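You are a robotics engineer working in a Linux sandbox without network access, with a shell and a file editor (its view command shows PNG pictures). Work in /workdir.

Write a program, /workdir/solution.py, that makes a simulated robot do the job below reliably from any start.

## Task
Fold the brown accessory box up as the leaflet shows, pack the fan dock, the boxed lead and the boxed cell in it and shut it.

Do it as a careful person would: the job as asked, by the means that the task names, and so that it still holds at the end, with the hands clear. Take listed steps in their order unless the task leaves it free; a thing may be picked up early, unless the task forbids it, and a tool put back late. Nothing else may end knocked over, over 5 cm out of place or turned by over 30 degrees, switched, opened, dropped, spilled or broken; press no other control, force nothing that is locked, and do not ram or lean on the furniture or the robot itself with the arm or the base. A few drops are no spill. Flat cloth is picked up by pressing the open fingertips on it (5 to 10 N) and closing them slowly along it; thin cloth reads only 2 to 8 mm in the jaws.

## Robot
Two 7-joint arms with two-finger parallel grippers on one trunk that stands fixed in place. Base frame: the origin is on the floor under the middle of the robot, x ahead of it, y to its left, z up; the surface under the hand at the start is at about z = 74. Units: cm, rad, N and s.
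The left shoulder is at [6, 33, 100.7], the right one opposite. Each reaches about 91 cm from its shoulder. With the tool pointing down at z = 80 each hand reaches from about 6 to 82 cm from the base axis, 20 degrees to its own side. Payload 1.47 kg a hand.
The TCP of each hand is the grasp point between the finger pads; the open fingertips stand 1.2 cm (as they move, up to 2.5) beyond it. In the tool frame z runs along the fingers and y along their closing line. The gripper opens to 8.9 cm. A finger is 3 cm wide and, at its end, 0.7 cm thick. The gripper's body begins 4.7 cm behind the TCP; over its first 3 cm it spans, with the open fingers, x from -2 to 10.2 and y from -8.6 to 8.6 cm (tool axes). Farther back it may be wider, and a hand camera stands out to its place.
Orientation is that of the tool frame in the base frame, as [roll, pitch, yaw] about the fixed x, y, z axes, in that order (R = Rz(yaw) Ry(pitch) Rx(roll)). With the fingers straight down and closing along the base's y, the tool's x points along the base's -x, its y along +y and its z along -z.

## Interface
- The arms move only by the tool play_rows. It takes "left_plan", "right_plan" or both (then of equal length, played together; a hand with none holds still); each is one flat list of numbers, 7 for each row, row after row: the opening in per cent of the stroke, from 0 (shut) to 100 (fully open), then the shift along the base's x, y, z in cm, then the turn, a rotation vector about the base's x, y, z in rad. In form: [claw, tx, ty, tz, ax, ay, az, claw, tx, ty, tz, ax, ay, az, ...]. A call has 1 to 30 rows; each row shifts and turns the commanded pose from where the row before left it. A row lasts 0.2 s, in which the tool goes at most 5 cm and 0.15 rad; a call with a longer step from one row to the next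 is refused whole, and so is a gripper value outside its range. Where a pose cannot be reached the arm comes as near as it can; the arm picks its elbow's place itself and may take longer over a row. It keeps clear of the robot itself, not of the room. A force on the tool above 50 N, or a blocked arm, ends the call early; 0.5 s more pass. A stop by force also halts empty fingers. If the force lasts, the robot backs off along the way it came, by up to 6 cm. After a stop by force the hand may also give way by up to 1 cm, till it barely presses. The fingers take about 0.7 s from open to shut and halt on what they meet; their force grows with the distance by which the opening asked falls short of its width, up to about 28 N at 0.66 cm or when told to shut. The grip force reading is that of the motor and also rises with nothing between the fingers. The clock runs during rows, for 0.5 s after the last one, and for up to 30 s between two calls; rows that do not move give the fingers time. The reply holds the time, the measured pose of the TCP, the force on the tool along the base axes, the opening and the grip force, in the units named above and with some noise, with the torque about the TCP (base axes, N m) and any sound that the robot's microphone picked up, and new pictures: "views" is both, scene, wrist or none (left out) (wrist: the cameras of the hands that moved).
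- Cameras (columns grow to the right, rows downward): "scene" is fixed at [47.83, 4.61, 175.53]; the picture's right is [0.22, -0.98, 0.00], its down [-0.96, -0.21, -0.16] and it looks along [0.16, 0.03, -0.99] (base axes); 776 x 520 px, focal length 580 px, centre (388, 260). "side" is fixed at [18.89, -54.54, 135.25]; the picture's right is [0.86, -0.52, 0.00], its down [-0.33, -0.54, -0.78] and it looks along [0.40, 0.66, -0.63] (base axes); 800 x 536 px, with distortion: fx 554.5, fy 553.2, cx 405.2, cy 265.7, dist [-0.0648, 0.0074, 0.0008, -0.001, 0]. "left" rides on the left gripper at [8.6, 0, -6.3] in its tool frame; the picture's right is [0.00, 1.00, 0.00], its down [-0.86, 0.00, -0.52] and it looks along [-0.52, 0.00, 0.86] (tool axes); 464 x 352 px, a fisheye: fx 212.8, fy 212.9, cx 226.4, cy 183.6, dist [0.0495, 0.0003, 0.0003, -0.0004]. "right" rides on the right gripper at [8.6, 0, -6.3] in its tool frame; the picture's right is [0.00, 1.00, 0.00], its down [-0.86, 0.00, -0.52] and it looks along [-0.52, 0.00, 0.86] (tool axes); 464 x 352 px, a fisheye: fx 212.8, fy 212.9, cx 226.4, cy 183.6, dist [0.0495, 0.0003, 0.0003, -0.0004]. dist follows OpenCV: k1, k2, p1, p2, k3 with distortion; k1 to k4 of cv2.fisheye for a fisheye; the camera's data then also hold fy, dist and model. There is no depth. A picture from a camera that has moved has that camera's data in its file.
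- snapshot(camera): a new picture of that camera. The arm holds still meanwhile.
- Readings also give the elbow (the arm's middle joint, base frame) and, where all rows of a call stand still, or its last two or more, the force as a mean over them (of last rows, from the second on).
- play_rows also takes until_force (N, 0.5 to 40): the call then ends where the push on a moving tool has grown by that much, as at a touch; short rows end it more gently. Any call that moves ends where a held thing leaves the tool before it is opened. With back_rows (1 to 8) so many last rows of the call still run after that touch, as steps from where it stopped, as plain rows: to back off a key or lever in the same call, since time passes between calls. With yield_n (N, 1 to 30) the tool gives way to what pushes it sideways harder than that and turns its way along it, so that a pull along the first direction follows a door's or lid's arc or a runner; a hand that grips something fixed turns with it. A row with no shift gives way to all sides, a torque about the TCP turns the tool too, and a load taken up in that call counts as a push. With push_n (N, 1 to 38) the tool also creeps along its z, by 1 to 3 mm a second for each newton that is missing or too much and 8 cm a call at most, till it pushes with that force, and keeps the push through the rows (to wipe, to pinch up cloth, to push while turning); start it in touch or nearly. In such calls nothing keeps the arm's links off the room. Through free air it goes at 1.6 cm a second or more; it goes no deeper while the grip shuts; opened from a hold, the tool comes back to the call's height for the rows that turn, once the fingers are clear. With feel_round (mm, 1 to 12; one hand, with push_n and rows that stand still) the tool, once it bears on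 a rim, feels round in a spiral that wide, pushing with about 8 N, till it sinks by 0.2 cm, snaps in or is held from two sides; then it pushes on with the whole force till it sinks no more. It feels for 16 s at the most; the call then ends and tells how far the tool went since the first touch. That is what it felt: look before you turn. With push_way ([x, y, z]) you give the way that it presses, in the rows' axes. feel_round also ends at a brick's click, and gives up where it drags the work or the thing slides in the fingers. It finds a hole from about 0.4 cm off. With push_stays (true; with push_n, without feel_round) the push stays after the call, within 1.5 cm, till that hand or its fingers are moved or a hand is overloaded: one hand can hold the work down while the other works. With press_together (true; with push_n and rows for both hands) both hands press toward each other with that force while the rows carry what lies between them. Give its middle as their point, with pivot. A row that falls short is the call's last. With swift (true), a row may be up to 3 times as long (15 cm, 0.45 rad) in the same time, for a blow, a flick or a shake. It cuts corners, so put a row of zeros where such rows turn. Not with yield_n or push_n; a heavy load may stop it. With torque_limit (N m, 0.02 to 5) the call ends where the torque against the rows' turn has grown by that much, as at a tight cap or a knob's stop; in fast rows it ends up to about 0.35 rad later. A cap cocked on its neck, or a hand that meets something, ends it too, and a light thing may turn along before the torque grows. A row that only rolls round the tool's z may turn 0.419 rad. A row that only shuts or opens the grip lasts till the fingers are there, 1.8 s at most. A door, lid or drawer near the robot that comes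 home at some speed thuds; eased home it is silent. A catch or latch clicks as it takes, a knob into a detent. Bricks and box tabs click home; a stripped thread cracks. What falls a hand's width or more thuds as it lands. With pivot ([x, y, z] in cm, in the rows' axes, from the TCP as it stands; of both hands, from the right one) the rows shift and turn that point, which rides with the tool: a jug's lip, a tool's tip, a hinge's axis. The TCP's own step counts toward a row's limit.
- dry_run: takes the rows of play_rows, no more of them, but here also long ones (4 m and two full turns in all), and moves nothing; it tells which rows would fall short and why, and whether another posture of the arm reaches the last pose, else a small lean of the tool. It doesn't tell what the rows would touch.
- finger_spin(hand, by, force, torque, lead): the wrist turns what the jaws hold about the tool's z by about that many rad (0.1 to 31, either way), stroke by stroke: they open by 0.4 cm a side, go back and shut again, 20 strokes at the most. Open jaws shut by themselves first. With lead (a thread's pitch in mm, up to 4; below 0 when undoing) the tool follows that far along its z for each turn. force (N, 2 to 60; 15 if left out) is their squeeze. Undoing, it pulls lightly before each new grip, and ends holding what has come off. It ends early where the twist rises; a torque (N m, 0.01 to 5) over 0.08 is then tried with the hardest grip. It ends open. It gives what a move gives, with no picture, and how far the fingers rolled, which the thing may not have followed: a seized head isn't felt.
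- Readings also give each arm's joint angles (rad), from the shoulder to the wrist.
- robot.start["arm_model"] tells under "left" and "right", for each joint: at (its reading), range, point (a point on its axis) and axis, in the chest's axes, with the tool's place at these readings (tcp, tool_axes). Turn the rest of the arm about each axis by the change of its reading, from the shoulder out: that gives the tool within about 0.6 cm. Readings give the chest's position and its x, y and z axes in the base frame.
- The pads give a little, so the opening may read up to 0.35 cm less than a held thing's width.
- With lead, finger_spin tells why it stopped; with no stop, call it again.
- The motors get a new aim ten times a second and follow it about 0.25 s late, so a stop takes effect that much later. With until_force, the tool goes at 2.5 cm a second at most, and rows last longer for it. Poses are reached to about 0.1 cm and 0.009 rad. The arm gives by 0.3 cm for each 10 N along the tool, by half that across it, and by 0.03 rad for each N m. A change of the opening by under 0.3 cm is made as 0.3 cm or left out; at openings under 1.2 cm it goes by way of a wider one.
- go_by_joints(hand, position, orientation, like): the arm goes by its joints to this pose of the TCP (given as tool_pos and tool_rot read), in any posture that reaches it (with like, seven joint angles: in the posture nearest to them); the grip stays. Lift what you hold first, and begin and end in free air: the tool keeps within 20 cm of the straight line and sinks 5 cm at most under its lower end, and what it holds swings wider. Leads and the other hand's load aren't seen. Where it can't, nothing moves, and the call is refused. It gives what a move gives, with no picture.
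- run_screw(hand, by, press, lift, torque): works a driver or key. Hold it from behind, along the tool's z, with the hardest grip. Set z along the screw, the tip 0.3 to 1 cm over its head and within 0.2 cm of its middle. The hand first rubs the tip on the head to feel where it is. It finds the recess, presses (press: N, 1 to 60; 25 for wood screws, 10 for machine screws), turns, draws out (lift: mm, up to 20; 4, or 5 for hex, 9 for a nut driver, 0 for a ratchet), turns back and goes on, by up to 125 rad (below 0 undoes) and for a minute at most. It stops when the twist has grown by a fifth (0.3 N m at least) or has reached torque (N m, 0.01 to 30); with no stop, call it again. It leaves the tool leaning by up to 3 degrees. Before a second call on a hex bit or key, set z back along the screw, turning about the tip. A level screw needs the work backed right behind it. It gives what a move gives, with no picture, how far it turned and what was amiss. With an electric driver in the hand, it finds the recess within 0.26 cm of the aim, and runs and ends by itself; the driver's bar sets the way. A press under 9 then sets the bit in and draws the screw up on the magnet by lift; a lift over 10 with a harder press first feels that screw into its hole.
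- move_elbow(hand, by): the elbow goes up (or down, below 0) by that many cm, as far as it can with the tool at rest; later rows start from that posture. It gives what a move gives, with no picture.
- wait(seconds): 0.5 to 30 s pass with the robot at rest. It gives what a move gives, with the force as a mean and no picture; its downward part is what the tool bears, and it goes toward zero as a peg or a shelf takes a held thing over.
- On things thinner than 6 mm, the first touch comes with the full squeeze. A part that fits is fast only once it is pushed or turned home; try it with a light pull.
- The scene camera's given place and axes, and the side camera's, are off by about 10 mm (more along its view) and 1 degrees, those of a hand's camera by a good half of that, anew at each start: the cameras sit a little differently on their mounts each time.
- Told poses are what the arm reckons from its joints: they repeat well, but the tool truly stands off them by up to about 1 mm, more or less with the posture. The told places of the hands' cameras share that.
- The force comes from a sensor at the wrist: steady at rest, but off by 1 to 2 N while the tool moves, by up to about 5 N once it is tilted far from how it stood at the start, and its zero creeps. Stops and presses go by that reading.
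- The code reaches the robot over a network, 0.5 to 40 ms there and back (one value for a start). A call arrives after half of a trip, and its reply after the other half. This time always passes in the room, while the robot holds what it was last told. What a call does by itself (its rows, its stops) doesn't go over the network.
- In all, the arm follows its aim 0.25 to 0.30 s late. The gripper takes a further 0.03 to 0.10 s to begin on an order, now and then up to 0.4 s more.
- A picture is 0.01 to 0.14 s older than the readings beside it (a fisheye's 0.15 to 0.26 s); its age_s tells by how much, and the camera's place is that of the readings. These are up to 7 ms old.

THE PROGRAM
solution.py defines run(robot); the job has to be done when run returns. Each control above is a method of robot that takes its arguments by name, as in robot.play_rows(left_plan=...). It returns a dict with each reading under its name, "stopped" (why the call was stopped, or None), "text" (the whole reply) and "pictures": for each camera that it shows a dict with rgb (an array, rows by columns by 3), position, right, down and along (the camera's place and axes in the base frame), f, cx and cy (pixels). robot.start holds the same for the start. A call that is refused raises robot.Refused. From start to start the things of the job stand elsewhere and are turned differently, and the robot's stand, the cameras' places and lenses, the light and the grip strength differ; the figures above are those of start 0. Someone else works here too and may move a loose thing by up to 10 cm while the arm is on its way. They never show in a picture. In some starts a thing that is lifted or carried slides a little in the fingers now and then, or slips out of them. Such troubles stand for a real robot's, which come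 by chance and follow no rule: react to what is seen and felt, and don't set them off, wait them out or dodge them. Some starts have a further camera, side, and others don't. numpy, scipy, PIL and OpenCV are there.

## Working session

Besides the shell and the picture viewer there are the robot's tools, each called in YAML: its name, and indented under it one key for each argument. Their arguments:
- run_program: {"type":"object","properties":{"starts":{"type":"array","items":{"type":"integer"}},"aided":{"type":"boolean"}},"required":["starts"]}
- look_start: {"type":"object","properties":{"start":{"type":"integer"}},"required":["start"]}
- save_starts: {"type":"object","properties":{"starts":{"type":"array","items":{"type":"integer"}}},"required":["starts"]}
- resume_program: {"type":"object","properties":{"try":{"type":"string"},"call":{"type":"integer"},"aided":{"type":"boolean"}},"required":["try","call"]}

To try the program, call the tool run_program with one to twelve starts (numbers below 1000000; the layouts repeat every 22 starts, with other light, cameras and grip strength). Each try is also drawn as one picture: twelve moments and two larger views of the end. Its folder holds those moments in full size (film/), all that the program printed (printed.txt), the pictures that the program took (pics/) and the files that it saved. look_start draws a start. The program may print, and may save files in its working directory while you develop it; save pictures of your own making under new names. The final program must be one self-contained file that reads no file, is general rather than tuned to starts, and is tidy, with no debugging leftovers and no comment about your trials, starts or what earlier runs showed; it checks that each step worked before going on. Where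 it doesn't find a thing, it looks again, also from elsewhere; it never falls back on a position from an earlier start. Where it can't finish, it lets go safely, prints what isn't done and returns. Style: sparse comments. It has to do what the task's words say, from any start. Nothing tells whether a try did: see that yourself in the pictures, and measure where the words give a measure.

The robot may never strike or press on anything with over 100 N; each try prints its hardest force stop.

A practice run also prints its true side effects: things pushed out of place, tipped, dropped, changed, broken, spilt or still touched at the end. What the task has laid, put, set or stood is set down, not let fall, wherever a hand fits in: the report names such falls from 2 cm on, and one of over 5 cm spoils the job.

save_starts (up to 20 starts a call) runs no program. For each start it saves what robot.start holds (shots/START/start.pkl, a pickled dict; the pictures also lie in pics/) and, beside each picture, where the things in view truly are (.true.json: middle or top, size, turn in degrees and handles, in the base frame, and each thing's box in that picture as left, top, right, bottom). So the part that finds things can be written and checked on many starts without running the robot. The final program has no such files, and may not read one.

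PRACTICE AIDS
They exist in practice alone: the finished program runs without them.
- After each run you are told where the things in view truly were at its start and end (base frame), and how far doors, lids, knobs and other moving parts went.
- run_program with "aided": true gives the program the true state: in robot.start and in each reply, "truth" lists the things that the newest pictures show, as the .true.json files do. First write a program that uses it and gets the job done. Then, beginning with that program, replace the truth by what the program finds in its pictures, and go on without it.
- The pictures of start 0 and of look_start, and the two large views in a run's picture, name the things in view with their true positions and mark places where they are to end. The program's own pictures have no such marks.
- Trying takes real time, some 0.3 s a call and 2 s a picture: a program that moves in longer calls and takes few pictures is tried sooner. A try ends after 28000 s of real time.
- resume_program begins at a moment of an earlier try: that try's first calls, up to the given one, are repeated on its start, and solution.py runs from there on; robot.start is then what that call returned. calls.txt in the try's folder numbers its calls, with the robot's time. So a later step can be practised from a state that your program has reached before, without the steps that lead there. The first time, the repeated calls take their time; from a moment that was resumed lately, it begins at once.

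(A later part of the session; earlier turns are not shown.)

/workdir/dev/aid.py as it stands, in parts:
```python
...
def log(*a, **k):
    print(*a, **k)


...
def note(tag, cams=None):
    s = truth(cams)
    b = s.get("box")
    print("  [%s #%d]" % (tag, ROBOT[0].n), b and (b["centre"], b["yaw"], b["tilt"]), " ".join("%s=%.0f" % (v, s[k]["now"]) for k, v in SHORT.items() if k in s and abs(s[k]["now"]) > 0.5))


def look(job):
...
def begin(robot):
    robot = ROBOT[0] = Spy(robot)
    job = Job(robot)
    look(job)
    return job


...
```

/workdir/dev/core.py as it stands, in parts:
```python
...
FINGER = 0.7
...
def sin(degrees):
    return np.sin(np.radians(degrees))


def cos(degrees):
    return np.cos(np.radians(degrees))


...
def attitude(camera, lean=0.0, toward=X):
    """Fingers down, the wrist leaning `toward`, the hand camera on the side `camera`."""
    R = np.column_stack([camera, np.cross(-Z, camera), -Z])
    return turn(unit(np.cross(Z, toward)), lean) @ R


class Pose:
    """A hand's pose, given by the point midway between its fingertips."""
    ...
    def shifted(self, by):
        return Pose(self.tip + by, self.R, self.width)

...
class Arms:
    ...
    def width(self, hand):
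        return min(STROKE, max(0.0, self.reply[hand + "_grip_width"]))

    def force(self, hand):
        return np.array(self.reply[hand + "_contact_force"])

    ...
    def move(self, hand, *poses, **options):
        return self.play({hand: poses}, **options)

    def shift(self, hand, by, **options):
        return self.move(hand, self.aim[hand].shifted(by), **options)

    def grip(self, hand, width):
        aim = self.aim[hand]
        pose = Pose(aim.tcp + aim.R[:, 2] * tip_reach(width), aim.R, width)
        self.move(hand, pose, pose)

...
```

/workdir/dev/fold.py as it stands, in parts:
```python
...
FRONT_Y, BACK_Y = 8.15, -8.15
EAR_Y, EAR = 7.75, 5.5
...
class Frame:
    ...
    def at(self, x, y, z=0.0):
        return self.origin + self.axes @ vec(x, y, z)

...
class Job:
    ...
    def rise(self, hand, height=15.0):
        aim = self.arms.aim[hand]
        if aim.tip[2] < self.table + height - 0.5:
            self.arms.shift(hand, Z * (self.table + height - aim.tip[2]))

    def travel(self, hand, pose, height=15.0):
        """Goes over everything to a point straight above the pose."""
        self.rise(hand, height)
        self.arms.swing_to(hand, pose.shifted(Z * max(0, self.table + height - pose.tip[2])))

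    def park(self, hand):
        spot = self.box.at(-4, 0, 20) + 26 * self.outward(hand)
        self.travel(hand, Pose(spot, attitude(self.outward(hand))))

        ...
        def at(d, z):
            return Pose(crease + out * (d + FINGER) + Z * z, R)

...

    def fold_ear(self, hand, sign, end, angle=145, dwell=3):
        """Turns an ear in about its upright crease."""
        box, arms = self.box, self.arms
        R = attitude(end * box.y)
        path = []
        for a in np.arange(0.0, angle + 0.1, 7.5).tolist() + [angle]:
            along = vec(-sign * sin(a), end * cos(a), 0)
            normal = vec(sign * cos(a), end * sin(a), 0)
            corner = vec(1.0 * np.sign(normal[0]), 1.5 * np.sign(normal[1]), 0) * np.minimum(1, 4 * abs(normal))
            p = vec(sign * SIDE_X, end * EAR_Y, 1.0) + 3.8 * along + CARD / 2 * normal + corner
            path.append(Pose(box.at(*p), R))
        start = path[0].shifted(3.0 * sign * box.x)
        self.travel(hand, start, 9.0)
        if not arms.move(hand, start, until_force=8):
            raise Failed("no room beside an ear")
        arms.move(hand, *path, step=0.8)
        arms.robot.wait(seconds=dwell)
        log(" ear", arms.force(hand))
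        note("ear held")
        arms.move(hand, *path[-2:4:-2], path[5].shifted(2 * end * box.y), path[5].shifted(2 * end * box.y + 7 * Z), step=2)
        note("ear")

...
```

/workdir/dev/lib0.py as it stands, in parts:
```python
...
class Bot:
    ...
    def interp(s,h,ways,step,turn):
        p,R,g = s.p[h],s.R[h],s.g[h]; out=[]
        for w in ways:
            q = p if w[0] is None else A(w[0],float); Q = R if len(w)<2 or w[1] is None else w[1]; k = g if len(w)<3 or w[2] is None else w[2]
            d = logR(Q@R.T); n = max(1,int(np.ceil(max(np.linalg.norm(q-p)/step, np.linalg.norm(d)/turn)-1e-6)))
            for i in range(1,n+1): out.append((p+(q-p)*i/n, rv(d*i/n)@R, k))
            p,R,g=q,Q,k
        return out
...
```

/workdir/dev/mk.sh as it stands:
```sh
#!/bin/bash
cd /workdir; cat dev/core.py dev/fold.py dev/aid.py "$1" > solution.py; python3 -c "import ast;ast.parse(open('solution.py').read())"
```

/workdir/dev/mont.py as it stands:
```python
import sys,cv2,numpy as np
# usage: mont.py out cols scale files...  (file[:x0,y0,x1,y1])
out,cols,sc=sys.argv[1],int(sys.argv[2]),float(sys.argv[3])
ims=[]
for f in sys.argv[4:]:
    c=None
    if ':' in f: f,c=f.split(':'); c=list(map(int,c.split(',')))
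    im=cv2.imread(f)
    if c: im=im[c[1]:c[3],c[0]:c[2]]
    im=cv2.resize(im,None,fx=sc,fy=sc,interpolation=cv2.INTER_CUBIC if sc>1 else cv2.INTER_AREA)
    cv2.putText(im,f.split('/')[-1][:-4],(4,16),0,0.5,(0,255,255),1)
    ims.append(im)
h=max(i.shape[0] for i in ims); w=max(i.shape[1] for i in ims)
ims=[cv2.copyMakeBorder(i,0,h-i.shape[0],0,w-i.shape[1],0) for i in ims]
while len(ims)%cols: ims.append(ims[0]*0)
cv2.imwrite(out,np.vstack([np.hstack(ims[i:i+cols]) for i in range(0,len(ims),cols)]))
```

resume_program:
  try: "040_start15"
  call: 380
  aided: true

```text
start 15: the program ran to its end; ended at 515 s after 53 calls; force stops 0; side effects: ac box is still touched; picture: runs/041_start15/film.png
truly, at the start (base frame, cm): brown accessory box middle [50.4, 3.4, 74.1], turned -179.0 degrees; fan dock middle [59.9, 38.9, 75.0], turned -147.0 degrees; brown accessory box inside top [50.4, 3.2, 74.3], turned -179.0 degrees; boxed lead middle [33.5, 31.4, 74.9], turned 109.0 degrees; boxed cell middle [57.9, -45.1, 75.0], turned -151.0 degrees; brown accessory box inner wall middle [50.2, 19.5, 74.1], turned to -0.0 degrees (shut 90.0, open 0.0); brown accessory box right lid wing middle [39.6, -17.8, 74.1], turned to 0.0 degrees (shut 90.0, open 0.0); brown accessory box wall top middle [50.3, 16.8, 74.1], turned to -0.0 degrees (shut 90.0, open 0.0); brown accessory box lid middle [50.6, -17.4, 74.1], turned to 0.0 degrees (shut 90.0, open 0.0); brown accessory box right back ear middle [38.4, -7.3, 74.1], turned to 0.0 degrees (shut 90.0, open 0.0); brown accessory box back wall middle [50.5, -7.3, 74.1], turned to -0.0 degrees (shut 90.0, open 0.0); brown accessory box front wall middle [50.3, 14.0, 74.1], turned to -0.0 degrees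 (shut 90.0, open 0.0); brown accessory box right front ear middle [38.2, 14.0, 74.1], turned to -0.0 degrees (shut 90.0, open 0.0); brown accessory box lid flap middle [50.7, -27.0, 74.1], turned to 0.0 degrees (shut 90.0, open 0.0); brown accessory box left lid wing middle [61.7, -17.5, 74.1], turned to 0.0 degrees (shut 90.0, open 0.0); brown accessory box right side middle [38.3, 3.2, 74.1], turned to 0.0 degrees (shut 90.0, open 0.0)
truly, at the end (base frame, cm): brown accessory box middle [52.1, 3.7, 74.1], turned -178.0 degrees; fan dock middle [59.9, 38.9, 75.0], turned -147.0 degrees; brown accessory box inside top [52.1, 3.5, 74.3], turned -178.0 degrees; boxed cell middle [57.9, -45.1, 75.0], turned -151.0 degrees; brown accessory box back wall middle [52.4, -6.9, 74.3], turned to 4.7 degrees (shut 90.0, open 0.0); brown accessory box left back ear middle [59.3, -4.4, 76.6], turned to 79.4 degrees (shut 90.0, open 0.0); brown accessory box right back ear middle [45.4, -4.9, 76.6], turned to 79.9 degrees (shut 90.0, open 0.0); brown accessory box left side middle [61.7, 4.0, 76.6], turned to 88.8 degrees (shut 90.0, open 0.0); brown accessory box inner wall middle [51.8, 11.2, 76.7], turned to 95.7 degrees (shut 90.0, open 0.0); brown accessory box right side middle [42.4, 3.4, 76.6], turned to 88.8 degrees (shut 90.0, open 0.0); brown accessory box front wall middle [51.8, 11.9, 76.6], turned to 89.5 degrees (shut 90.0, open 0.0); brown accessory box wall top middle [51.8, 11.5, 79.1], turned to 83.4 degrees (shut 90.0, open 0.0); brown accessory box lid middle [52.8, -16.8, 76.2], turned to 7.5 degrees (shut 90.0, open 0.0); brown accessory box left lid wing middle [62.3, -16.4, 78.1], turned to 80.0 degrees (shut 90.0, open 0.0); brown accessory box right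 lid wing middle [43.2, -17.1, 78.0], turned to 77.3 degrees (shut 90.0, open 0.0); brown accessory box lid flap middle [53.0, -24.1, 79.8], turned to 81.9 degrees (shut 90.0, open 0.0)
truly, parts that move: brown accessory box inner wall turns from 90 (shut) to 0 (open) degrees: -0 at the start, -0 to 95.8 on the way, 95.7 at the end; brown accessory box right lid wing turns from 90 (shut) to 0 (open) degrees: 0 at the start, 0 to 77.4 on the way, 77.3 at the end; brown accessory box wall top turns from 90 (shut) to 0 (open) degrees: -0 at the start, -0 to 83.4 on the way, 83.4 at the end; brown accessory box lid turns from 90 (shut) to 0 (open) degrees: 0 at the start, -0.1 to 27.2 on the way, 7.5 at the end; brown accessory box right back ear turns from 90 (shut) to 0 (open) degrees: 0 at the start, 0 to 80.6 on the way, 79.9 at the end; brown accessory box back wall turns from 90 (shut) to 0 (open) degrees: -0 at the start, -0.2 to 24.8 on the way, 4.7 at the end; brown accessory box front wall turns from 90 (shut) to 0 (open) degrees: -0 at the start, -0 to 89.5 on the way, 89.5 at the end; brown accessory box right front ear turns from 90 (shut) to 0 (open) degrees: -0 at the start, -0 to 89.9 on the way, 89.9 at the end
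  [hold #14] ([51.8, 3.9, 74.1], -178.0, 0) nS=89 fS=89 nBE=80 fBE=79 FW=89 WT=83 IW=96 nW=77 fW=80
0.32
[ 1.5 -2.5 -0.7]  [lift #22] ([51.9, 3.8, 74.1], -178.0, 0) nS=89 fS=89 nBE=80 fBE=79 FW=89 WT=83 IW=96 BW=9 LID=8 FL=83 nW=77
[ 2.5 -1.8 -2.4]  [lift #25] ([51.9, 3.8, 74.1], -178.0, 0) nS=89 fS=89 nBE=80 fBE=79 FW=89 WT=83 IW=96 BW=20 LID=14 FL=81 nW=77
[ 2.5  0.6 -7. ]  [lift #28] ([51.9, 3.7, 74.1], -178.0, 0) nS=89 fS=88 nBE=81 fBE=80 FW=89 WT=83 IW=96 BW=25 LID=27 FL=77 nW=77
  [released #31] ([51.9, 3.7, 74.1], -178.0, 0) nS=89 fS=89 nBE=80 fBE=79 FW=90 WT=83 IW=96 BW=4 LID=6 FL=82 nW=77
20 [ 0.4 -4.6  0.8]  [up #35] ([52.0, 3.7, 74.1], -178.0, 0) nS=89 fS=89 nBE=80 fBE=79 FW=90 WT=83 IW=96 BW=3 LID=10 FL=125 nW=77
30 [ 0.7 -2.   0.1]  [up #38] ([52.0, 3.7, 74.1], -178.0, 0) nS=89 fS=89 nBE=80 fBE=79 FW=90 WT=83 IW=96 BW=7 LID=11 FL=116 nW=77
45 [ 0.7 -0.8 -0.5]  [up #41] ([52.0, 3.7, 74.1], -178.0, 0) nS=89 fS=89 nFE=90 fFE=90 nBE=80 fBE=79 FW=90 WT=83 IW=96 BW=5 LID=8 FL=82
60 [ 0.6 -0.8 -0.5]  [up #44] ([52.0, 3.7, 74.1], -178.0, 0) nS=89 fS=89 nFE=90 fFE=90 nBE=80 fBE=79 FW=90 WT=83 IW=96 BW=5 LID=8 FL=82
75 [ 0.8 -0.8 -0.1]  [up #47] ([52.0, 3.7, 74.1], -178.0, 0) nS=89 fS=89 fFE=90 nBE=80 fBE=79 FW=90 WT=83 IW=96 BW=5 LID=8 nW=77 fW=80
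90 [ 0.6 -0.6 -0.5]  [up #50] ([52.0, 3.7, 74.1], -178.0, 0) nS=89 fS=89 nBE=80 fBE=79 FW=90 WT=83 IW=96 BW=5 LID=8 nW=77 fW=80
95 [ 0.6 -0.6 -0.3]  [up #53] ([52.1, 3.7, 74.1], -178.0, 0) nS=89 fS=89 nBE=80 fBE=79 FW=90 WT=83 IW=96 BW=5 LID=8 nW=77 fW=80
```

```bash
cd /workdir; grep -E "ear|swept|side" runs/019_start15/printed.txt | cut -c1-150; cd runs/041_start15/pics; ls | grep png | tr '\n' ' '; python3 ../../../dev/mont.py ../../../tmp/a.png 2 1.8 $(ls *left.png | sed -n '5,6p')
```

```text
 swept [-1.9 -0.5  2.2]
  [swept #28] ([51.1, 3.6, 74.1], 180.0, 0) nS=134
  [side #31] ([51.1, 3.6, 74.1], 180.0, 0) nS=79 nFE=-1 nBE=-1
 swept [2.4 0.8 3.4]
  [swept #54] ([50.9, 3.7, 74.1], -180.0, 0) nS=79 fS=135 nFE=-1 fFE=-2 nBE=-1 fBE=-2
  [side #57] ([50.9, 3.7, 74.1], -180.0, 0) nS=79 fS=80 nFE=-1 fFE=-1 nBE=-1 fBE=-1
 ear [-0.3 -0.5  0.1]
  [ear held #71] ([50.9, 3.7, 74.1], -180.0, 0) nS=79 fS=81 nFE=-1 fFE=-1 fBE=139
  [ear #74] ([50.9, 3.7, 74.1], -180.0, 0) nS=79 fS=80 nFE=-1 fFE=-1 fBE=79
 ear [ 0.5 -0.9 -0.1]
  [ear held #81] ([51.0, 3.7, 74.1], -180.0, 0) nS=80 fS=80 nFE=-1 fFE=-1 nBE=140 fBE=79
  [ear #84] ([51.0, 3.7, 74.1], -180.0, 0) nS=74 fS=80 nFE=-1 fFE=-1 nBE=80 fBE=79
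 ear [0.1 0.6 0.4]
  [ear held #98] ([51.1, 3.7, 74.1], -180.0, 0) nS=74 fS=85 nFE=-1 fFE=143 nBE=80 fBE=79
  [ear #101] ([51.1, 3.8, 74.1], -180.0, 0) nS=74 fS=80 nFE=-1 fFE=82 nBE=80 fBE=79
 ear [ 0.2  0.6 -0.2]
  [ear held #108] ([51.2, 3.8, 74.1], -179.0, 0) nS=81 fS=80 nFE=141 fFE=82 nBE=80 fBE=79
  [ear #111] ([51.2, 3.8, 74.1], -179.0, 0) nS=79 fS=80 nFE=81 fFE=82 nBE=80 fBE=79
  [ears #115] ([51.2, 3.8, 74.1], -179.0, 0) nS=79 fS=80 nFE=81 fFE=82 nBE=80 fBE=79
432_right.png 433_left.png 434_right.png 439_left.png 440_right.png 444_left.png 445_right.png 446_left.png 447_right.png 454_left.png 455_right.png 457_left.png 458_right.png 460_left.png 461_right.png 463_left.png 464_right.png 468_left.png 469_right.png 471_left.png 472_right.png 474_left.png 475_right.png 477_left.png 478_right.png 480_left.png 481_right.png 483_left.png 484_right.png 486_left.png 487_right.png 
```

View /workdir/tmp/a.png

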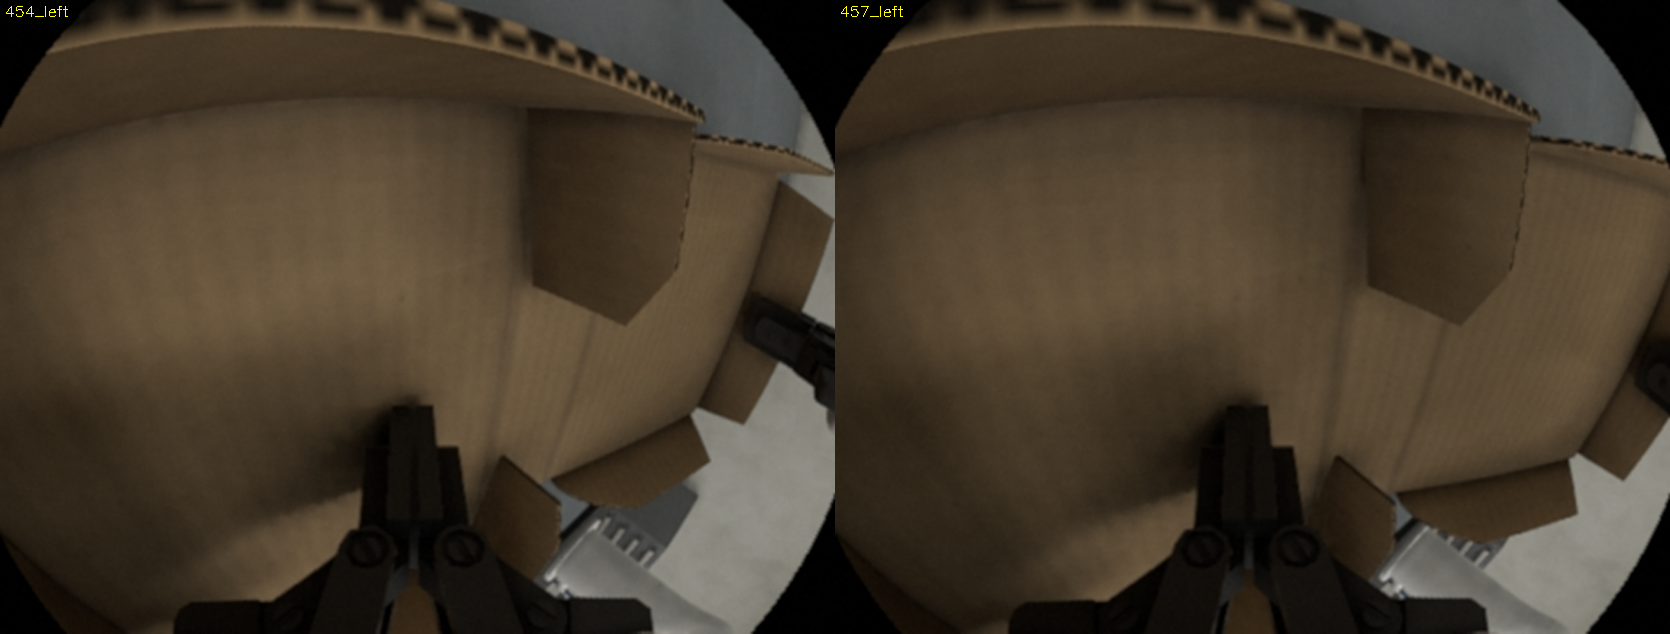

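```bash
cd /workdir && python3 - <<'E'
s=open('dev/fold.py').read()
s=s.replace("def fold_ear(self, hand, sign, end, angle=145, dwell=3):","def fold_ear(self, hand, sign, end, angle=145, dwell=3, first=0.0):")
s=s.replace("for a in np.arange(0.0, angle + 0.1, 7.5).tolist() + [angle]:","for a in np.arange(first, angle + 0.1, 7.5).tolist() + [angle]:")
s=s.replace("end * EAR_Y, 1.0) + 3.8","end * EAR_Y, 1.6) + 3.8")
s=s.replace("start = path[0].shifted(3.0 * sign * box.x)","start = path[0].shifted(3.0 * sign * box.x * (first == 0))")
s=s.replace("arms.move(hand, *path[-2:4:-2], path[5].shifted(2 * end * box.y), path[5].shifted(2 * end * box.y + 7 * Z), step=2)","k = max(0, int((52 - first) / 7.5))\n        arms.move(hand, *path[-2:k:-2], path[k], path[k].shifted(7 * Z), step=2)")
open('dev/fold.py','w').write(s)
E
cat > dev/m2.py <<'E'
def run(robot):
    j=begin(robot)
    box=j.box; arms=j.arms
    j.park(j.back)
    j.rise(j.front)
    look(j); box=j.box
    R=attitude(box.x,35,box.y)
    p=Pose(box.at(0,3,0.3+0.7*sin(35)+0.3),R)
    j.travel(j.front,p)
    arms.move(j.front,p.shifted(Z),p)
    arms.move(j.front,*[p]*6,push_n=20,push_stays=True,push_way=[0,0,-1])
    look(j); box=j.box
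    note('hold')
    j.fold_ear(j.back,1,-1,160,3,52.5)
    j.fold_ear(j.back,-1,-1,170,3,52.5)
E
dev/mk.sh dev/m2.py
```

```text
(no output)
```

resume_program:
  try: "040_start15"
  call: 380
  aided: true

```text
start 15: the program ran to its end; ended at 516 s after 32 calls; force stops 0; side effects: ac box roll is still touched; picture: runs/042_start15/film.png
truly, at the start (base frame, cm): brown accessory box middle [50.4, 3.4, 74.1], turned -179.0 degrees; fan dock middle [59.9, 38.9, 75.0], turned -147.0 degrees; brown accessory box inside top [50.4, 3.2, 74.3], turned -179.0 degrees; boxed lead middle [33.5, 31.4, 74.9], turned 109.0 degrees; boxed cell middle [57.9, -45.1, 75.0], turned -151.0 degrees; brown accessory box inner wall middle [50.2, 19.5, 74.1], turned to -0.0 degrees (shut 90.0, open 0.0); brown accessory box right lid wing middle [39.6, -17.8, 74.1], turned to 0.0 degrees (shut 90.0, open 0.0); brown accessory box wall top middle [50.3, 16.8, 74.1], turned to -0.0 degrees (shut 90.0, open 0.0); brown accessory box lid middle [50.6, -17.4, 74.1], turned to 0.0 degrees (shut 90.0, open 0.0); brown accessory box right back ear middle [38.4, -7.3, 74.1], turned to 0.0 degrees (shut 90.0, open 0.0); brown accessory box back wall middle [50.5, -7.3, 74.1], turned to -0.0 degrees (shut 90.0, open 0.0); brown accessory box front wall middle [50.3, 14.0, 74.1], turned to -0.0 degrees (shut 90.0, open 0.0); brown accessory box right front ear middle [38.2, 14.0, 74.1], turned to -0.0 degrees (shut 90.0, open 0.0); brown accessory box lid flap middle [50.7, -27.0, 74.1], turned to 0.0 degrees (shut 90.0, open 0.0); brown accessory box left lid wing middle [61.7, -17.5, 74.1], turned to 0.0 degrees (shut 90.0, open 0.0); brown accessory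 box right side middle [38.3, 3.2, 74.1], turned to 0.0 degrees (shut 90.0, open 0.0)
truly, at the end (base frame, cm): brown accessory box middle [51.9, 3.9, 74.1], turned -178.0 degrees; fan dock middle [59.9, 38.9, 75.0], turned -147.0 degrees; brown accessory box inside top [51.9, 3.7, 74.3], turned -178.0 degrees; boxed lead middle [33.5, 31.4, 74.9], turned 109.0 degrees; boxed cell middle [57.9, -45.1, 75.0], turned -151.0 degrees; brown accessory box wall top middle [51.6, 11.7, 79.0], turned to 94.2 degrees (shut 90.0, open 0.0); brown accessory box inner wall middle [51.7, 11.3, 76.6], turned to 85.0 degrees (shut 90.0, open 0.0); brown accessory box front wall middle [51.6, 12.0, 76.6], turned to 90.3 degrees (shut 90.0, open 0.0); brown accessory box left front ear middle [58.4, 11.9, 76.6], turned to 89.8 degrees (shut 90.0, open 0.0); brown accessory box right back ear middle [45.1, -3.7, 76.6], turned to 99.2 degrees (shut 90.0, open 0.0); brown accessory box left side middle [61.5, 4.2, 76.6], turned to 89.8 degrees (shut 90.0, open 0.0); brown accessory box right side middle [42.2, 3.6, 76.6], turned to 89.7 degrees (shut 90.0, open 0.0); brown accessory box right lid wing middle [42.9, -17.4, 76.0], turned to 77.3 degrees (shut 90.0, open 0.0); brown accessory box back wall middle [52.2, -6.7, 74.2], turned to -0.0 degrees (shut 90.0, open 0.0); brown accessory box left back ear middle [59.0, -3.6, 76.6], turned to 92.4 degrees (shut 90.0, open 0.0); brown accessory box lid middle [52.5, -16.8, 74.1], turned to 0.0 degrees (shut 90.0, open 0.0)
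truly, parts that move: brown accessory box inner wall turns from 90 (shut) to 0 (open) degrees: -0 at the start, -0 to 95.7 on the way, 85 at the end; brown accessory box right lid wing turns from 90 (shut) to 0 (open) degrees: 0 at the start, 0 to 77.4 on the way, 77.3 at the end; brown accessory box wall top turns from 90 (shut) to 0 (open) degrees: -0 at the start, -0 to 94.2 on the way, 94.2 at the end; brown accessory box lid turns from 90 (shut) to 0 (open) degrees: 0 at the start, 0 to 0.2 on the way, 0 at the end; brown accessory box right back ear turns from 90 (shut) to 0 (open) degrees: 0 at the start, 0 to 172 on the way, 99.2 at the end; brown accessory box back wall turns from 90 (shut) to 0 (open) degrees: -0 at the start, -0.1 to -0 on the way, -0 at the end; brown accessory box front wall turns from 90 (shut) to 0 (open) degrees: -0 at the start, -0 to 90.5 on the way, 90.3 at the end; brown accessory box right front ear turns from 90 (shut) to 0 (open) degrees: -0 at the start, -0 to -0 on the way, -0 at the end
  [hold #14] ([51.8, 3.9, 74.1], -178.0, 0) nS=90 fS=90 fFE=90 nBE=80 fBE=79 FW=90 WT=94 IW=85 FL=82 nW=77
 ear [-0.2 -0.5 -0.5]
  [ear held #20] ([51.9, 3.9, 74.1], -178.0, 0) nS=90 fS=90 fFE=90 nBE=80 fBE=159 FW=90 WT=94 IW=85 fW=80
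  [ear #23] ([51.9, 3.9, 74.1], -178.0, 0) nS=90 fS=90 fFE=90 nBE=80 fBE=92 FW=90 WT=94 IW=85 fW=80
 ear [ 3.3 -2.7 -0.4]
  [ear held #29] ([51.9, 3.9, 74.1], -178.0, 0) nS=90 fS=90 fFE=90 nBE=172 fBE=92 FW=90 WT=94 IW=85 nW=77
  [ear #32] ([51.9, 3.9, 74.1], -178.0, 0) nS=90 fS=90 fFE=90 nBE=99 fBE=92 FW=90 WT=94 IW=85 nW=77
```

```bash
cd /workdir; cat > dev/m2.py <<'E'
def run(robot):
    j=begin(robot)
    box=j.box; arms=j.arms
    j.park(j.back)
    arms.shift(j.front,2*Z)
    R=attitude(box.x,35,box.y)
    p=Pose(box.at(0,-3,0.3+0.7*sin(35)+0.3),R)
    arms.move(j.front,p.shifted(Z),p)
    arms.move(j.front,*[p]*6,push_n=20,push_stays=True,push_way=[0,0,-1])
    look(j); box=j.box
    note('hold')
    hand=j.back
    def carried(a,w,depth=1.2):
        hinge=box.at(0,BACK_Y,0.15)
        up=-box.y*cos(a)+Z*sin(a); nrm=box.y*sin(a)+Z*cos(a)
        return Pose(hinge+up*(20.25+depth*sin(5))+nrm*depth, attitude(box.x,a-5,box.y),w)
    j.travel(hand,carried(0,3)); arms.move(hand,carried(0,3,5)); arms.move(hand,carried(0,3),until_force=8)
    arms.move(hand,carried(0,0),carried(0,0)); log(arms.width(hand))
    for a0 in (0,20,40):
        arms.move(hand,*[carried(a,0) for a in range(a0+5,a0+21,5)],step=1.2)
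        log(arms.force(hand),end=''); note('lift')
    arms.move(hand,carried(60,4),carried(60,4,5))
    note('released')
    R=attitude(box.x)
    def at(y,z): return Pose(box.at(0,y-FINGER,z),R)
    arms.move(hand,at(-31,20),at(-31,7))
    for a in (30,45,60,75,90,95):
        r=20.3-np.interp(a,[20,40,60,90],[0.6,0.8,1.2,2.5])
        z=r*sin(a)+0.15-np.interp(a,[20,45,60,90],[2,2,1.5,0])
        arms.move(hand,at(BACK_Y-r*cos(a)-0.15*sin(a),z),step=0.8)
        log(a,arms.force(hand),end=''); note('up')
E
dev/mk.sh dev/m2.py
```

```text
(no output)
```

resume_program:
  try: "042_start15"
  call: 412
  aided: true

```text
start 15: the program ran to its end; ended at 556 s after 47 calls; force stops 1, the hardest at 53 N; side effects: ac box roll is still touched; picture: runs/043_start15/film.png
truly, at the start (base frame, cm): brown accessory box middle [50.4, 3.4, 74.1], turned -179.0 degrees; fan dock middle [59.9, 38.9, 75.0], turned -147.0 degrees; brown accessory box inside top [50.4, 3.2, 74.3], turned -179.0 degrees; boxed lead middle [33.5, 31.4, 74.9], turned 109.0 degrees; boxed cell middle [57.9, -45.1, 75.0], turned -151.0 degrees; brown accessory box inner wall middle [50.2, 19.5, 74.1], turned to -0.0 degrees (shut 90.0, open 0.0); brown accessory box right lid wing middle [39.6, -17.8, 74.1], turned to 0.0 degrees (shut 90.0, open 0.0); brown accessory box wall top middle [50.3, 16.8, 74.1], turned to -0.0 degrees (shut 90.0, open 0.0); brown accessory box lid middle [50.6, -17.4, 74.1], turned to 0.0 degrees (shut 90.0, open 0.0); brown accessory box right back ear middle [38.4, -7.3, 74.1], turned to 0.0 degrees (shut 90.0, open 0.0); brown accessory box back wall middle [50.5, -7.3, 74.1], turned to -0.0 degrees (shut 90.0, open 0.0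); brown accessory box front wall middle [50.3, 14.0, 74.1], turned to -0.0 degrees (shut 90.0, open 0.0); brown accessory box right front ear middle [38.2, 14.0, 74.1], turned to -0.0 degrees (shut 90.0, open 0.0); brown accessory box lid flap middle [50.7, -27.0, 74.1], turned to 0.0 degrees (shut 90.0, open 0.0); brown accessory box left lid wing middle [61.7, -17.5, 74.1], turned to 0.0 degrees (shut 90.0, open 0.0); brown accessory box right side middle [38.3, 3.2, 74.1], turned to 0.0 degrees (shut 90.0, open 0.0)
truly, at the end (base frame, cm): brown accessory box middle [52.8, 0.4, 74.1], turned -178.0 degrees; fan dock middle [59.9, 38.9, 75.0], turned -147.0 degrees; brown accessory box inside top [52.8, 0.3, 74.3], turned -178.0 degrees; boxed lead middle [33.5, 31.4, 74.9], turned 109.0 degrees; boxed cell middle [57.9, -45.1, 75.0], turned -151.0 degrees; brown accessory box wall top middle [52.6, 8.2, 79.0], turned to 93.9 degrees (shut 90.0, open 0.0); brown accessory box inner wall middle [52.6, 7.9, 76.6], turned to 85.6 degrees (shut 90.0, open 0.0); brown accessory box front wall middle [52.6, 8.6, 76.6], turned to 90.6 degrees (shut 90.0, open 0.0); brown accessory box left front ear middle [59.3, 8.5, 76.6], turned to 90.2 degrees (shut 90.0, open 0.0); brown accessory box left side middle [62.5, 0.8, 76.6], turned to 89.8 degrees (shut 90.0, open 0.0); brown accessory box right side middle [43.2, 0.1, 76.6], turned to 89.8 degrees (shut 90.0, open 0.0); brown accessory box right back ear middle [46.1, -7.2, 76.6], turned to 99.1 degrees (shut 90.0, open 0.0); brown accessory box left back ear middle [60.0, -7.0, 76.6], turned to 92.3 degrees (shut 90.0, open 0.0); brown accessory box back wall middle [53.2, -10.1, 74.6], turned to 11.5 degrees (shut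 90.0, open 0.0); brown accessory box lid middle [53.5, -20.1, 76.3], turned to -2.7 degrees (shut 90.0, open 0.0); brown accessory box left lid wing middle [63.0, -19.8, 78.2], turned to 79.9 degrees (shut 90.0, open 0.0)
truly, parts that move: brown accessory box inner wall turns from 90 (shut) to 0 (open) degrees: -0 at the start, -0 to 95.7 on the way, 85.6 at the end; brown accessory box right lid wing turns from 90 (shut) to 0 (open) degrees: 0 at the start, 0 to 77.4 on the way, 77.3 at the end; brown accessory box wall top turns from 90 (shut) to 0 (open) degrees: -0 at the start, -0 to 94.3 on the way, 93.9 at the end; brown accessory box lid turns from 90 (shut) to 0 (open) degrees: 0 at the start, -2.8 to 13.1 on the way, -2.7 at the end; brown accessory box right back ear turns from 90 (shut) to 0 (open) degrees: 0 at the start, 0 to 172 on the way, 99.1 at the end; brown accessory box back wall turns from 90 (shut) to 0 (open) degrees: -0 at the start, -0.1 to 11.8 on the way, 11.5 at the end; brown accessory box front wall turns from 90 (shut) to 0 (open) degrees: -0 at the start, -0 to 90.6 on the way, 90.6 at the end; brown accessory box right front ear turns from 90 (shut) to 0 (open) degrees: -0 at the start, -0 to 90.3 on the way, 90.3 at the end
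NOTE play_rows ['stopped in row 3 (left hand): the force on the tool passed its limit at 53 N (the readings are from after the stop); the commanded pose is now the mea']
  [hold #11] ([52.8, 0.8, 74.1], -178.0, 0) nS=90 fS=90 fFE=90 nBE=99 fBE=92 FW=91 WT=94 IW=85 FL=82 nW=77
0.32
[-1.3 -3.  -1.1]  [lift #19] ([52.8, 0.7, 74.1], -178.0, 0) nS=90 fS=90 fFE=90 nBE=99 fBE=92 FW=91 WT=94 IW=86 LID=10 FL=83 nW=77
[-1.5 -3.2 -1.8]  [lift #22] ([52.9, 0.6, 74.1], -178.0, 0) nS=90 fS=90 fFE=90 nBE=99 fBE=92 FW=91 WT=94 IW=86 LID=13 FL=82 nW=77
[-0.6 -4.5 -1.7]  [lift #25] ([52.8, 0.5, 74.1], -178.0, 0) nS=90 fS=90 fFE=90 nBE=99 fBE=92 FW=91 WT=94 IW=86 LID=12 FL=82 nW=77
  [released #28] ([52.8, 0.5, 74.1], -178.0, 0) nS=90 fS=90 fFE=90 nBE=99 fBE=92 FW=91 WT=94 IW=86 BW=12 LID=-3 nW=77
30 [ 0.8 -0.8 -0.2]  [up #32] ([52.8, 0.5, 74.1], -178.0, 0) nS=90 fS=90 nFE=90 fFE=90 nBE=99 fBE=92 FW=91 WT=94 IW=86 LID=-3 FL=82 nW=77
45 [ 0.9 -0.8 -0.3]  [up #35] ([52.8, 0.5, 74.1], -178.0, 0) nS=90 fS=90 nFE=90 fFE=90 nBE=99 fBE=92 FW=91 WT=94 IW=86 BW=12 LID=-3 FL=82
60 [ 0.6 -0.7 -0.4]  [up #38] ([52.8, 0.5, 74.1], -178.0, 0) nS=90 fS=90 fFE=90 nBE=99 fBE=92 FW=91 WT=94 IW=86 BW=12 LID=-3 FL=82
75 [ 0.8 -0.6 -0.4]  [up #41] ([52.8, 0.5, 74.1], -178.0, 0) nS=90 fS=90 fFE=90 nBE=99 fBE=92 FW=91 WT=94 IW=86 BW=12 LID=-3 nW=77
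90 [ 0.6 -0.7 -0.7]  [up #44] ([52.8, 0.4, 74.1], -178.0, 0) nS=90 fS=90 fFE=90 nBE=99 fBE=92 FW=91 WT=94 IW=86 BW=12 LID=-3 nW=77
95 [ 0.8 -0.4 -0.2]  [up #47] ([52.8, 0.4, 74.1], -178.0, 0) nS=90 fS=90 fFE=90 nBE=99 fBE=92 FW=91 WT=94 IW=86 BW=12 LID=-3 fW=80
```

```bash
cd /workdir && python3 - <<'E'
s=open('dev/m2.py').read()
s=s.replace("""    arms.shift(j.front,2*Z)
    R=attitude(box.x,35,box.y)
    p=Pose(box.at(0,-3,0.3+0.7*sin(35)+0.3),R)
    arms.move(j.front,p.shifted(Z),p)""","""    j.rise(j.front,12)
    R=attitude(box.x,24,box.y)
    p=Pose(box.at(0,-3,0.3+0.7*sin(24)+0.3),R)
    j.travel(j.front,p,12)
    arms.move(j.front,p.shifted(Z),p,until_force=10)""")
s=s.replace("for a0 in (0,20,40):","for a0 in (0,25):").replace("range(a0+5,a0+21,5)","range(a0+5,a0+26,5)").replace("carried(60,4),carried(60,4,5)","carried(50,4),carried(50,4,5)")
open('dev/m2.py','w').write(s)
E
dev/mk.sh dev/m2.py
```

```text
(no output)
```

resume_program:
  try: "042_start15"
  call: 412
  aided: true

```text
start 15: the program ran to its end; ended at 558 s after 45 calls; force stops 0; side effects: ac box is still touched; picture: runs/044_start15/film.png
truly, at the start (base frame, cm): brown accessory box middle [50.4, 3.4, 74.1], turned -179.0 degrees; fan dock middle [59.9, 38.9, 75.0], turned -147.0 degrees; brown accessory box inside top [50.4, 3.2, 74.3], turned -179.0 degrees; boxed lead middle [33.5, 31.4, 74.9], turned 109.0 degrees; boxed cell middle [57.9, -45.1, 75.0], turned -151.0 degrees; brown accessory box inner wall middle [50.2, 19.5, 74.1], turned to -0.0 degrees (shut 90.0, open 0.0); brown accessory box right lid wing middle [39.6, -17.8, 74.1], turned to 0.0 degrees (shut 90.0, open 0.0); brown accessory box wall top middle [50.3, 16.8, 74.1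], turned to -0.0 degrees (shut 90.0, open 0.0); brown accessory box lid middle [50.6, -17.4, 74.1], turned to 0.0 degrees (shut 90.0, open 0.0); brown accessory box right back ear middle [38.4, -7.3, 74.1], turned to 0.0 degrees (shut 90.0, open 0.0); brown accessory box back wall middle [50.5, -7.3, 74.1], turned to -0.0 degrees (shut 90.0, open 0.0); brown accessory box front wall middle [50.3, 14.0, 74.1], turned to -0.0 degrees (shut 90.0, open 0.0); brown accessory box right front ear middle [38.2, 14.0, 74.1], turned to -0.0 degrees (shut 90.0, open 0.0); brown accessory box lid flap middle [50.7, -27.0, 74.1], turned to 0.0 degrees (shut 90.0, open 0.0); brown accessory box left lid wing middle [61.7, -17.5, 74.1], turned to 0.0 degrees (shut 90.0, open 0.0); brown accessory box right side middle [38.3, 3.2, 74.1], turned to 0.0 degrees (shut 90.0, open 0.0)
truly, at the end (base frame, cm): brown accessory box middle [52.1, 3.8, 74.1], turned -178.0 degrees; fan dock middle [59.9, 38.9, 75.0], turned -147.0 degrees; brown accessory box inside top [52.1, 3.6, 74.3], turned -178.0 degrees; boxed lead middle [33.5, 31.4, 74.9], turned 109.0 degrees; boxed cell middle [57.9, -45.1, 75.0], turned -151.0 degrees; brown accessory box right back ear middle [45.4, -3.9, 76.6], turned to 99.2 degrees (shut 90.0, open 0.0); brown accessory box back wall middle [52.5, -6.8, 74.5], turned to 8.8 degrees (shut 90.0, open 0.0); brown accessory box left back ear middle [59.3, -3.7, 76.6], turned to 92.4 degrees (shut 90.0, open 0.0); brown accessory box inner wall middle [51.8, 11.2, 76.6], turned to 84.9 degrees (shut 90.0, open 0.0); brown accessory box left side middle [61.8, 4.1, 76.6], turned to 89.7 degrees (shut 90.0, open 0.0); brown accessory box right side middle [42.4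, 3.4, 76.6], turned to 89.7 degrees (shut 90.0, open 0.0); brown accessory box wall top middle [51.8, 11.6, 79.0], turned to 94.3 degrees (shut 90.0, open 0.0); brown accessory box front wall middle [51.8, 11.9, 76.6], turned to 89.4 degrees (shut 90.0, open 0.0); brown accessory box lid middle [52.8, -16.9, 75.7], turned to -2.6 degrees (shut 90.0, open 0.0); brown accessory box left lid wing middle [62.4, -16.6, 77.6], turned to 80.0 degrees (shut 90.0, open 0.0); brown accessory box right lid wing middle [43.2, -17.3, 77.6], turned to 77.3 degrees (shut 90.0, open 0.0)
truly, parts that move: brown accessory box inner wall turns from 90 (shut) to 0 (open) degrees: -0 at the start, -0 to 85 on the way, 84.9 at the end; brown accessory box right lid wing turns from 90 (shut) to 0 (open) degrees: 0 at the start, 0 to 77.3 on the way, 77.3 at the end; brown accessory box wall top turns from 90 (shut) to 0 (open) degrees: -0 at the start, -0 to 94.3 on the way, 94.3 at the end; brown accessory box lid turns from 90 (shut) to 0 (open) degrees: 0 at the start, -2.6 to 12.3 on the way, -2.6 at the end; brown accessory box right back ear turns from 90 (shut) to 0 (open) degrees: 0 at the start, 0 to 99.2 on the way, 99.2 at the end; brown accessory box back wall turns from 90 (shut) to 0 (open) degrees: -0 at the start, -0.1 to 41.5 on the way, 8.8 at the end; brown accessory box front wall turns from 90 (shut) to 0 (open) degrees: -0 at the start, -0 to 90.3 on the way, 89.4 at the end; brown accessory box right front ear turns from 90 (shut) to 0 (open) degrees: -0 at the start, -0 to 89.6 on the way, 89.6 at the end
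  [hold #12] ([51.9, 3.9, 74.1], -178.0, 0) nS=90 fS=90 nBE=99 fBE=92 FW=89 WT=94 IW=85 FL=82 fW=80
0.32
[ 0.6 -2.3 -1.6]  [lift #20] ([51.9, 3.8, 74.1], -178.0, 0) nS=90 fS=90 nBE=99 fBE=92 FW=89 WT=94 IW=85 BW=16 LID=12 FL=82 fW=80
[ 1.3 -3.7 -2. ]  [lift #23] ([52.0, 3.8, 74.1], -178.0, 0) nS=90 fS=90 nBE=99 fBE=92 FW=89 WT=94 IW=85 BW=42 LID=12 FL=82 fW=80
  [released #26] ([52.0, 3.8, 74.1], -178.0, 0) nS=90 fS=90 nBE=99 fBE=92 FW=89 WT=94 IW=85 BW=9 LID=-3 nW=77 fW=80
30 [ 0.7 -0.9 -0.1]  [up #30] ([52.0, 3.8, 74.1], -178.0, 0) nS=90 fS=90 nFE=90 nBE=99 fBE=92 FW=89 WT=94 IW=85 BW=9 LID=-3 FL=82 nW=77
45 [ 1.  -0.8 -0.2]  [up #33] ([52.1, 3.8, 74.1], -178.0, 0) nS=90 fS=90 nFE=90 fFE=90 nBE=99 fBE=92 FW=89 WT=94 IW=85 BW=9 LID=-3 FL=82
60 [ 0.8 -0.5 -0.4]  [up #36] ([52.1, 3.8, 74.1], -178.0, 0) nS=90 fS=90 fFE=90 nBE=99 fBE=92 FW=89 WT=94 IW=85 BW=9 LID=-3 FL=82
75 [ 0.6 -0.6 -0.1]  [up #39] ([52.1, 3.8, 74.1], -178.0, 0) nS=90 fS=90 fFE=90 nBE=99 fBE=92 FW=89 WT=94 IW=85 BW=9 LID=-3 nW=77 fW=80
90 [ 0.6 -0.7 -0.3]  [up #42] ([52.1, 3.8, 74.1], -178.0, 0) nS=90 fS=90 nBE=99 fBE=92 FW=89 WT=94 IW=85 BW=9 LID=-3 nW=77 fW=80
95 [ 0.8 -0.7 -0.2]  [up #45] ([52.1, 3.8, 74.1], -178.0, 0) nS=90 fS=90 nBE=99 fBE=92 FW=89 WT=94 IW=85 BW=9 LID=-3 nW=77 fW=80
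```

```bash
cd /workdir && cat > dev/m2.py <<'E'
def run(robot):
    j=begin(robot)
    box=j.box; arms=j.arms
    j.park(j.back)
    j.rise(j.front,12)
    look(j); box=j.box
    R=attitude(-box.x,35,-box.x)
    p=Pose(box.at(-5,7.8,3.0),R,3.0)
    j.travel(j.front,p.shifted(-6*R[:,2]),12)
    arms.move(j.front,p.shifted(-6*R[:,2]))
    arms.move(j.front,p,until_force=10)
    arms.grip(j.front,0); log(arms.width(j.front),arms.force(j.front))
    look(j); box=j.box
    note('hold')
    hand=j.back
    R=attitude(box.x,45,-box.y)
    def touching(y,z): return Pose(box.at(0,y,z)-FINGER*(box.y+Z)*sin(45),R)
    def under(a,d):
        if a<45: return touching(BACK_Y-20.3*cos(a)+d*sin(45),20.3*sin(a)-d*sin(45))
        return touching(BACK_Y-(20.3-d)*cos(a)-0.15*sin(a),(20.3-d)*sin(a))
    def over(e,r): return touching(BACK_Y+r*cos(e)-0.15*sin(e),5.1+r*sin(e)+0.15*cos(e)+ (1.0 if e<45 else 0)*0)
    j.travel(hand,touching(-32,1.3)); arms.move(hand,touching(-32,1.3)); arms.move(hand,touching(-26.5,1.3),step=1)
    for a,d in ((15,2.5),(30,2.5),(45,2.5),(60,3),(75,4.5),(90,6)):
        arms.move(hand,under(a,d),step=1.2)
        log(a,arms.force(hand),end=''); note('up')
    for e in (75,60,45,35):
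        arms.move(hand,over(e,9.3),step=1.2)
        log(e,arms.force(hand),end=''); note('over',['left','right','side'])
E
dev/mk.sh dev/m2.py
```

```text
(no output)
```

resume_program:
  try: "044_start15"
  call: 457
  aided: true

```text
start 15: the program ran to its end; ended at 593 s after 52 calls; force stops 0; side effects: ac box front is still touched; ac box inner is still touched; ac box lid is still touched; ac box right dust is still touched; picture: runs/045_start15/film.png
truly, at the start (base frame, cm): brown accessory box middle [50.4, 3.4, 74.1], turned -179.0 degrees; fan dock middle [59.9, 38.9, 75.0], turned -147.0 degrees; brown accessory box inside top [50.4, 3.2, 74.3], turned -179.0 degrees; boxed lead middle [33.5, 31.4, 74.9], turned 109.0 degrees; boxed cell middle [57.9, -45.1, 75.0], turned -151.0 degrees; brown accessory box inner wall middle [50.2, 19.5, 74.1], turned to -0.0 degrees (shut 90.0, open 0.0); brown accessory box right lid wing middle [39.6, -17.8, 74.1], turned to 0.0 degrees (shut 90.0, open 0.0); brown accessory box wall top middle [50.3, 16.8, 74.1], turned to -0.0 degrees (shut 90.0, open 0.0); brown accessory box lid middle [50.6, -17.4, 74.1], turned to 0.0 degrees (shut 90.0, open 0.0); brown accessory box right back ear middle [38.4, -7.3, 74.1], turned to 0.0 degrees (shut 90.0, open 0.0); brown accessory box back wall middle [50.5, -7.3, 74.1], turned to -0.0 degrees (shut 90.0, open 0.0); brown accessory box front wall middle [50.3, 14.0, 74.1], turned to -0.0 degrees (shut 90.0, open 0.0); brown accessory box right front ear middle [38.2, 14.0, 74.1], turned to -0.0 degrees (shut 90.0, open 0.0); brown accessory box lid flap middle [50.7, -27.0, 74.1], turned to 0.0 degrees (shut 90.0, open 0.0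); brown accessory box left lid wing middle [61.7, -17.5, 74.1], turned to 0.0 degrees (shut 90.0, open 0.0); brown accessory box right side middle [38.3, 3.2, 74.1], turned to 0.0 degrees (shut 90.0, open 0.0)
truly, at the end (base frame, cm): brown accessory box middle [52.4, 4.1, 74.1], turned -176.0 degrees; fan dock middle [59.9, 38.9, 75.0], turned -147.0 degrees; boxed lead middle [33.5, 31.4, 74.9], turned 109.0 degrees; boxed cell middle [57.9, -45.1, 75.0], turned -151.0 degrees; brown accessory box right front ear middle [45.2, 11.5, 76.6], turned to 89.6 degrees (shut 90.0, open 0.0); brown accessory box lid middle [52.6, 1.1, 84.9], turned to 40.0 degrees (shut 90.0, open 0.0); brown accessory box wall top middle [51.9, 12.0, 79.0], turned to 94.7 degrees (shut 90.0, open 0.0); brown accessory box front wall middle [51.9, 12.3, 76.6], turned to 89.5 degrees (shut 90.0, open 0.0); brown accessory box inner wall middle [51.9, 11.7, 76.6], turned to 85.8 degrees (shut 90.0, open 0.0); brown accessory box lid flap middle [52.2, 7.7, 89.6], turned to 81.7 degrees (shut 90.0, open 0.0); brown accessory box right side middle [42.8, 3.5, 76.6], turned to 89.7 degrees (shut 90.0, open 0.0); brown accessory box left lid wing middle [62.0, 3.3, 83.9], turned to 79.9 degrees (shut 90.0, open 0.0); brown accessory box right lid wing middle [42.7, 2.0, 83.9], turned to 71.3 degrees (shut 90.0, open 0.0); brown accessory box back wall middle [52.9, -4.0, 76.6], turned to 90.8 degrees (shut 90.0, open 0.0); brown accessory box left back ear middle [59.8, -2.9, 76.6], turned to 97.5 degrees (shut 90.0, open 0.0); brown accessory box left side middle [62.0, 4.8, 76.6], turned to 89.7 degrees (shut 90.0, open 0.0)
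truly, parts that move: brown accessory box inner wall turns from 90 (shut) to 0 (open) degrees: -0 at the start, -0 to 86 on the way, 85.8 at the end; brown accessory box right lid wing turns from 90 (shut) to 0 (open) degrees: 0 at the start, 0 to 77.3 on the way, 71.3 at the end; brown accessory box wall top turns from 90 (shut) to 0 (open) degrees: -0 at the start, -0 to 94.7 on the way, 94.7 at the end; brown accessory box lid turns from 90 (shut) to 0 (open) degrees: 0 at the start, -2.6 to 40 on the way, 40 at the end; brown accessory box right back ear turns from 90 (shut) to 0 (open) degrees: 0 at the start, 0 to 99.2 on the way, 99.1 at the end; brown accessory box back wall turns from 90 (shut) to 0 (open) degrees: -0 at the start, -0.1 to 90.8 on the way, 90.8 at the end; brown accessory box front wall turns from 90 (shut) to 0 (open) degrees: -0 at the start, -0 to 90.3 on the way, 89.5 at the end; brown accessory box right front ear turns from 90 (shut) to 0 (open) degrees: -0 at the start, -0 to 89.8 on the way, 89.6 at the end
0.97 [0.1 0.3 1.6]
  [hold #15] ([52.1, 3.6, 74.2], -178.0, 0) nS=90 fS=90 nFE=90 nBE=99 fBE=92 FW=90 WT=94 IW=86 BW=9 FL=82 nW=77
15 [2.6 1.6 1.2]  [up #21] ([52.1, 3.5, 74.2], -178.0, 0) nS=90 nFE=90 fFE=90 nBE=99 FW=90 WT=94 IW=86 BW=17 LID=1 FL=82 nW=77 fW=80
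30 [2.1 1.4 0.8]  [up #24] ([52.1, 3.6, 74.2], -178.0, 0) nS=90 nFE=90 fFE=90 nBE=99 FW=90 WT=94 IW=86 LID=5 FL=82 nW=77 fW=80
45 [2.2 1.2 0.7]  [up #27] ([52.1, 3.6, 74.3], -178.0, 1) nS=90 nFE=90 fFE=90 nBE=99 FW=90 WT=95 IW=86 BW=39 LID=9 FL=82 nW=77 fW=80
60 [2.7 0.9 1.2]  [up #30] ([52.1, 3.6, 74.3], -178.0, 1) nS=90 nFE=90 nBE=99 FW=90 WT=95 IW=86 BW=52 LID=11 FL=82 nW=77 fW=80
75 [2.1 1.1 1.3]  [up #33] ([52.1, 3.6, 74.2], -178.0, 1) nS=90 nBE=99 fBE=92 FW=90 WT=95 IW=86 BW=68 LID=10 FL=82 nW=77 fW=80
90 [2.5 0.9 1.9]  [up #36] ([52.1, 3.6, 74.2], -178.0, 0) nS=90 nFE=90 fBE=92 FW=90 WT=94 IW=86 BW=84 LID=9 FL=82 nW=77 fW=80
75 [2.7 0.4 1.9]  [over #40] ([52.1, 3.6, 74.2], -178.0, 0) nS=90 nFE=90 fBE=92 FW=90 WT=94 IW=86 BW=91 LID=13 FL=82 nW=77 fW=80
60 [2.7 0.1 2.4]  [over #44] ([52.1, 3.6, 74.2], -178.0, 0) nS=90 nFE=90 fBE=93 FW=90 WT=94 IW=86 BW=91 LID=28 FL=82 nW=77 fW=80
45 [-0.3 -7.1 11.1]  [over #48] ([52.2, 3.9, 74.1], -177.0, 0) nS=90 nFE=90 nBE=99 FW=90 WT=95 IW=86 BW=91 LID=39 FL=82 nW=75 fW=80
35 [ -7.6 -19.7  31.2]  [over #52] ([52.4, 4.1, 74.1], -176.0, 0) nS=90 nFE=90 nBE=99 FW=90 WT=95 IW=86 BW=91 LID=40 FL=82 nW=71 fW=80
```

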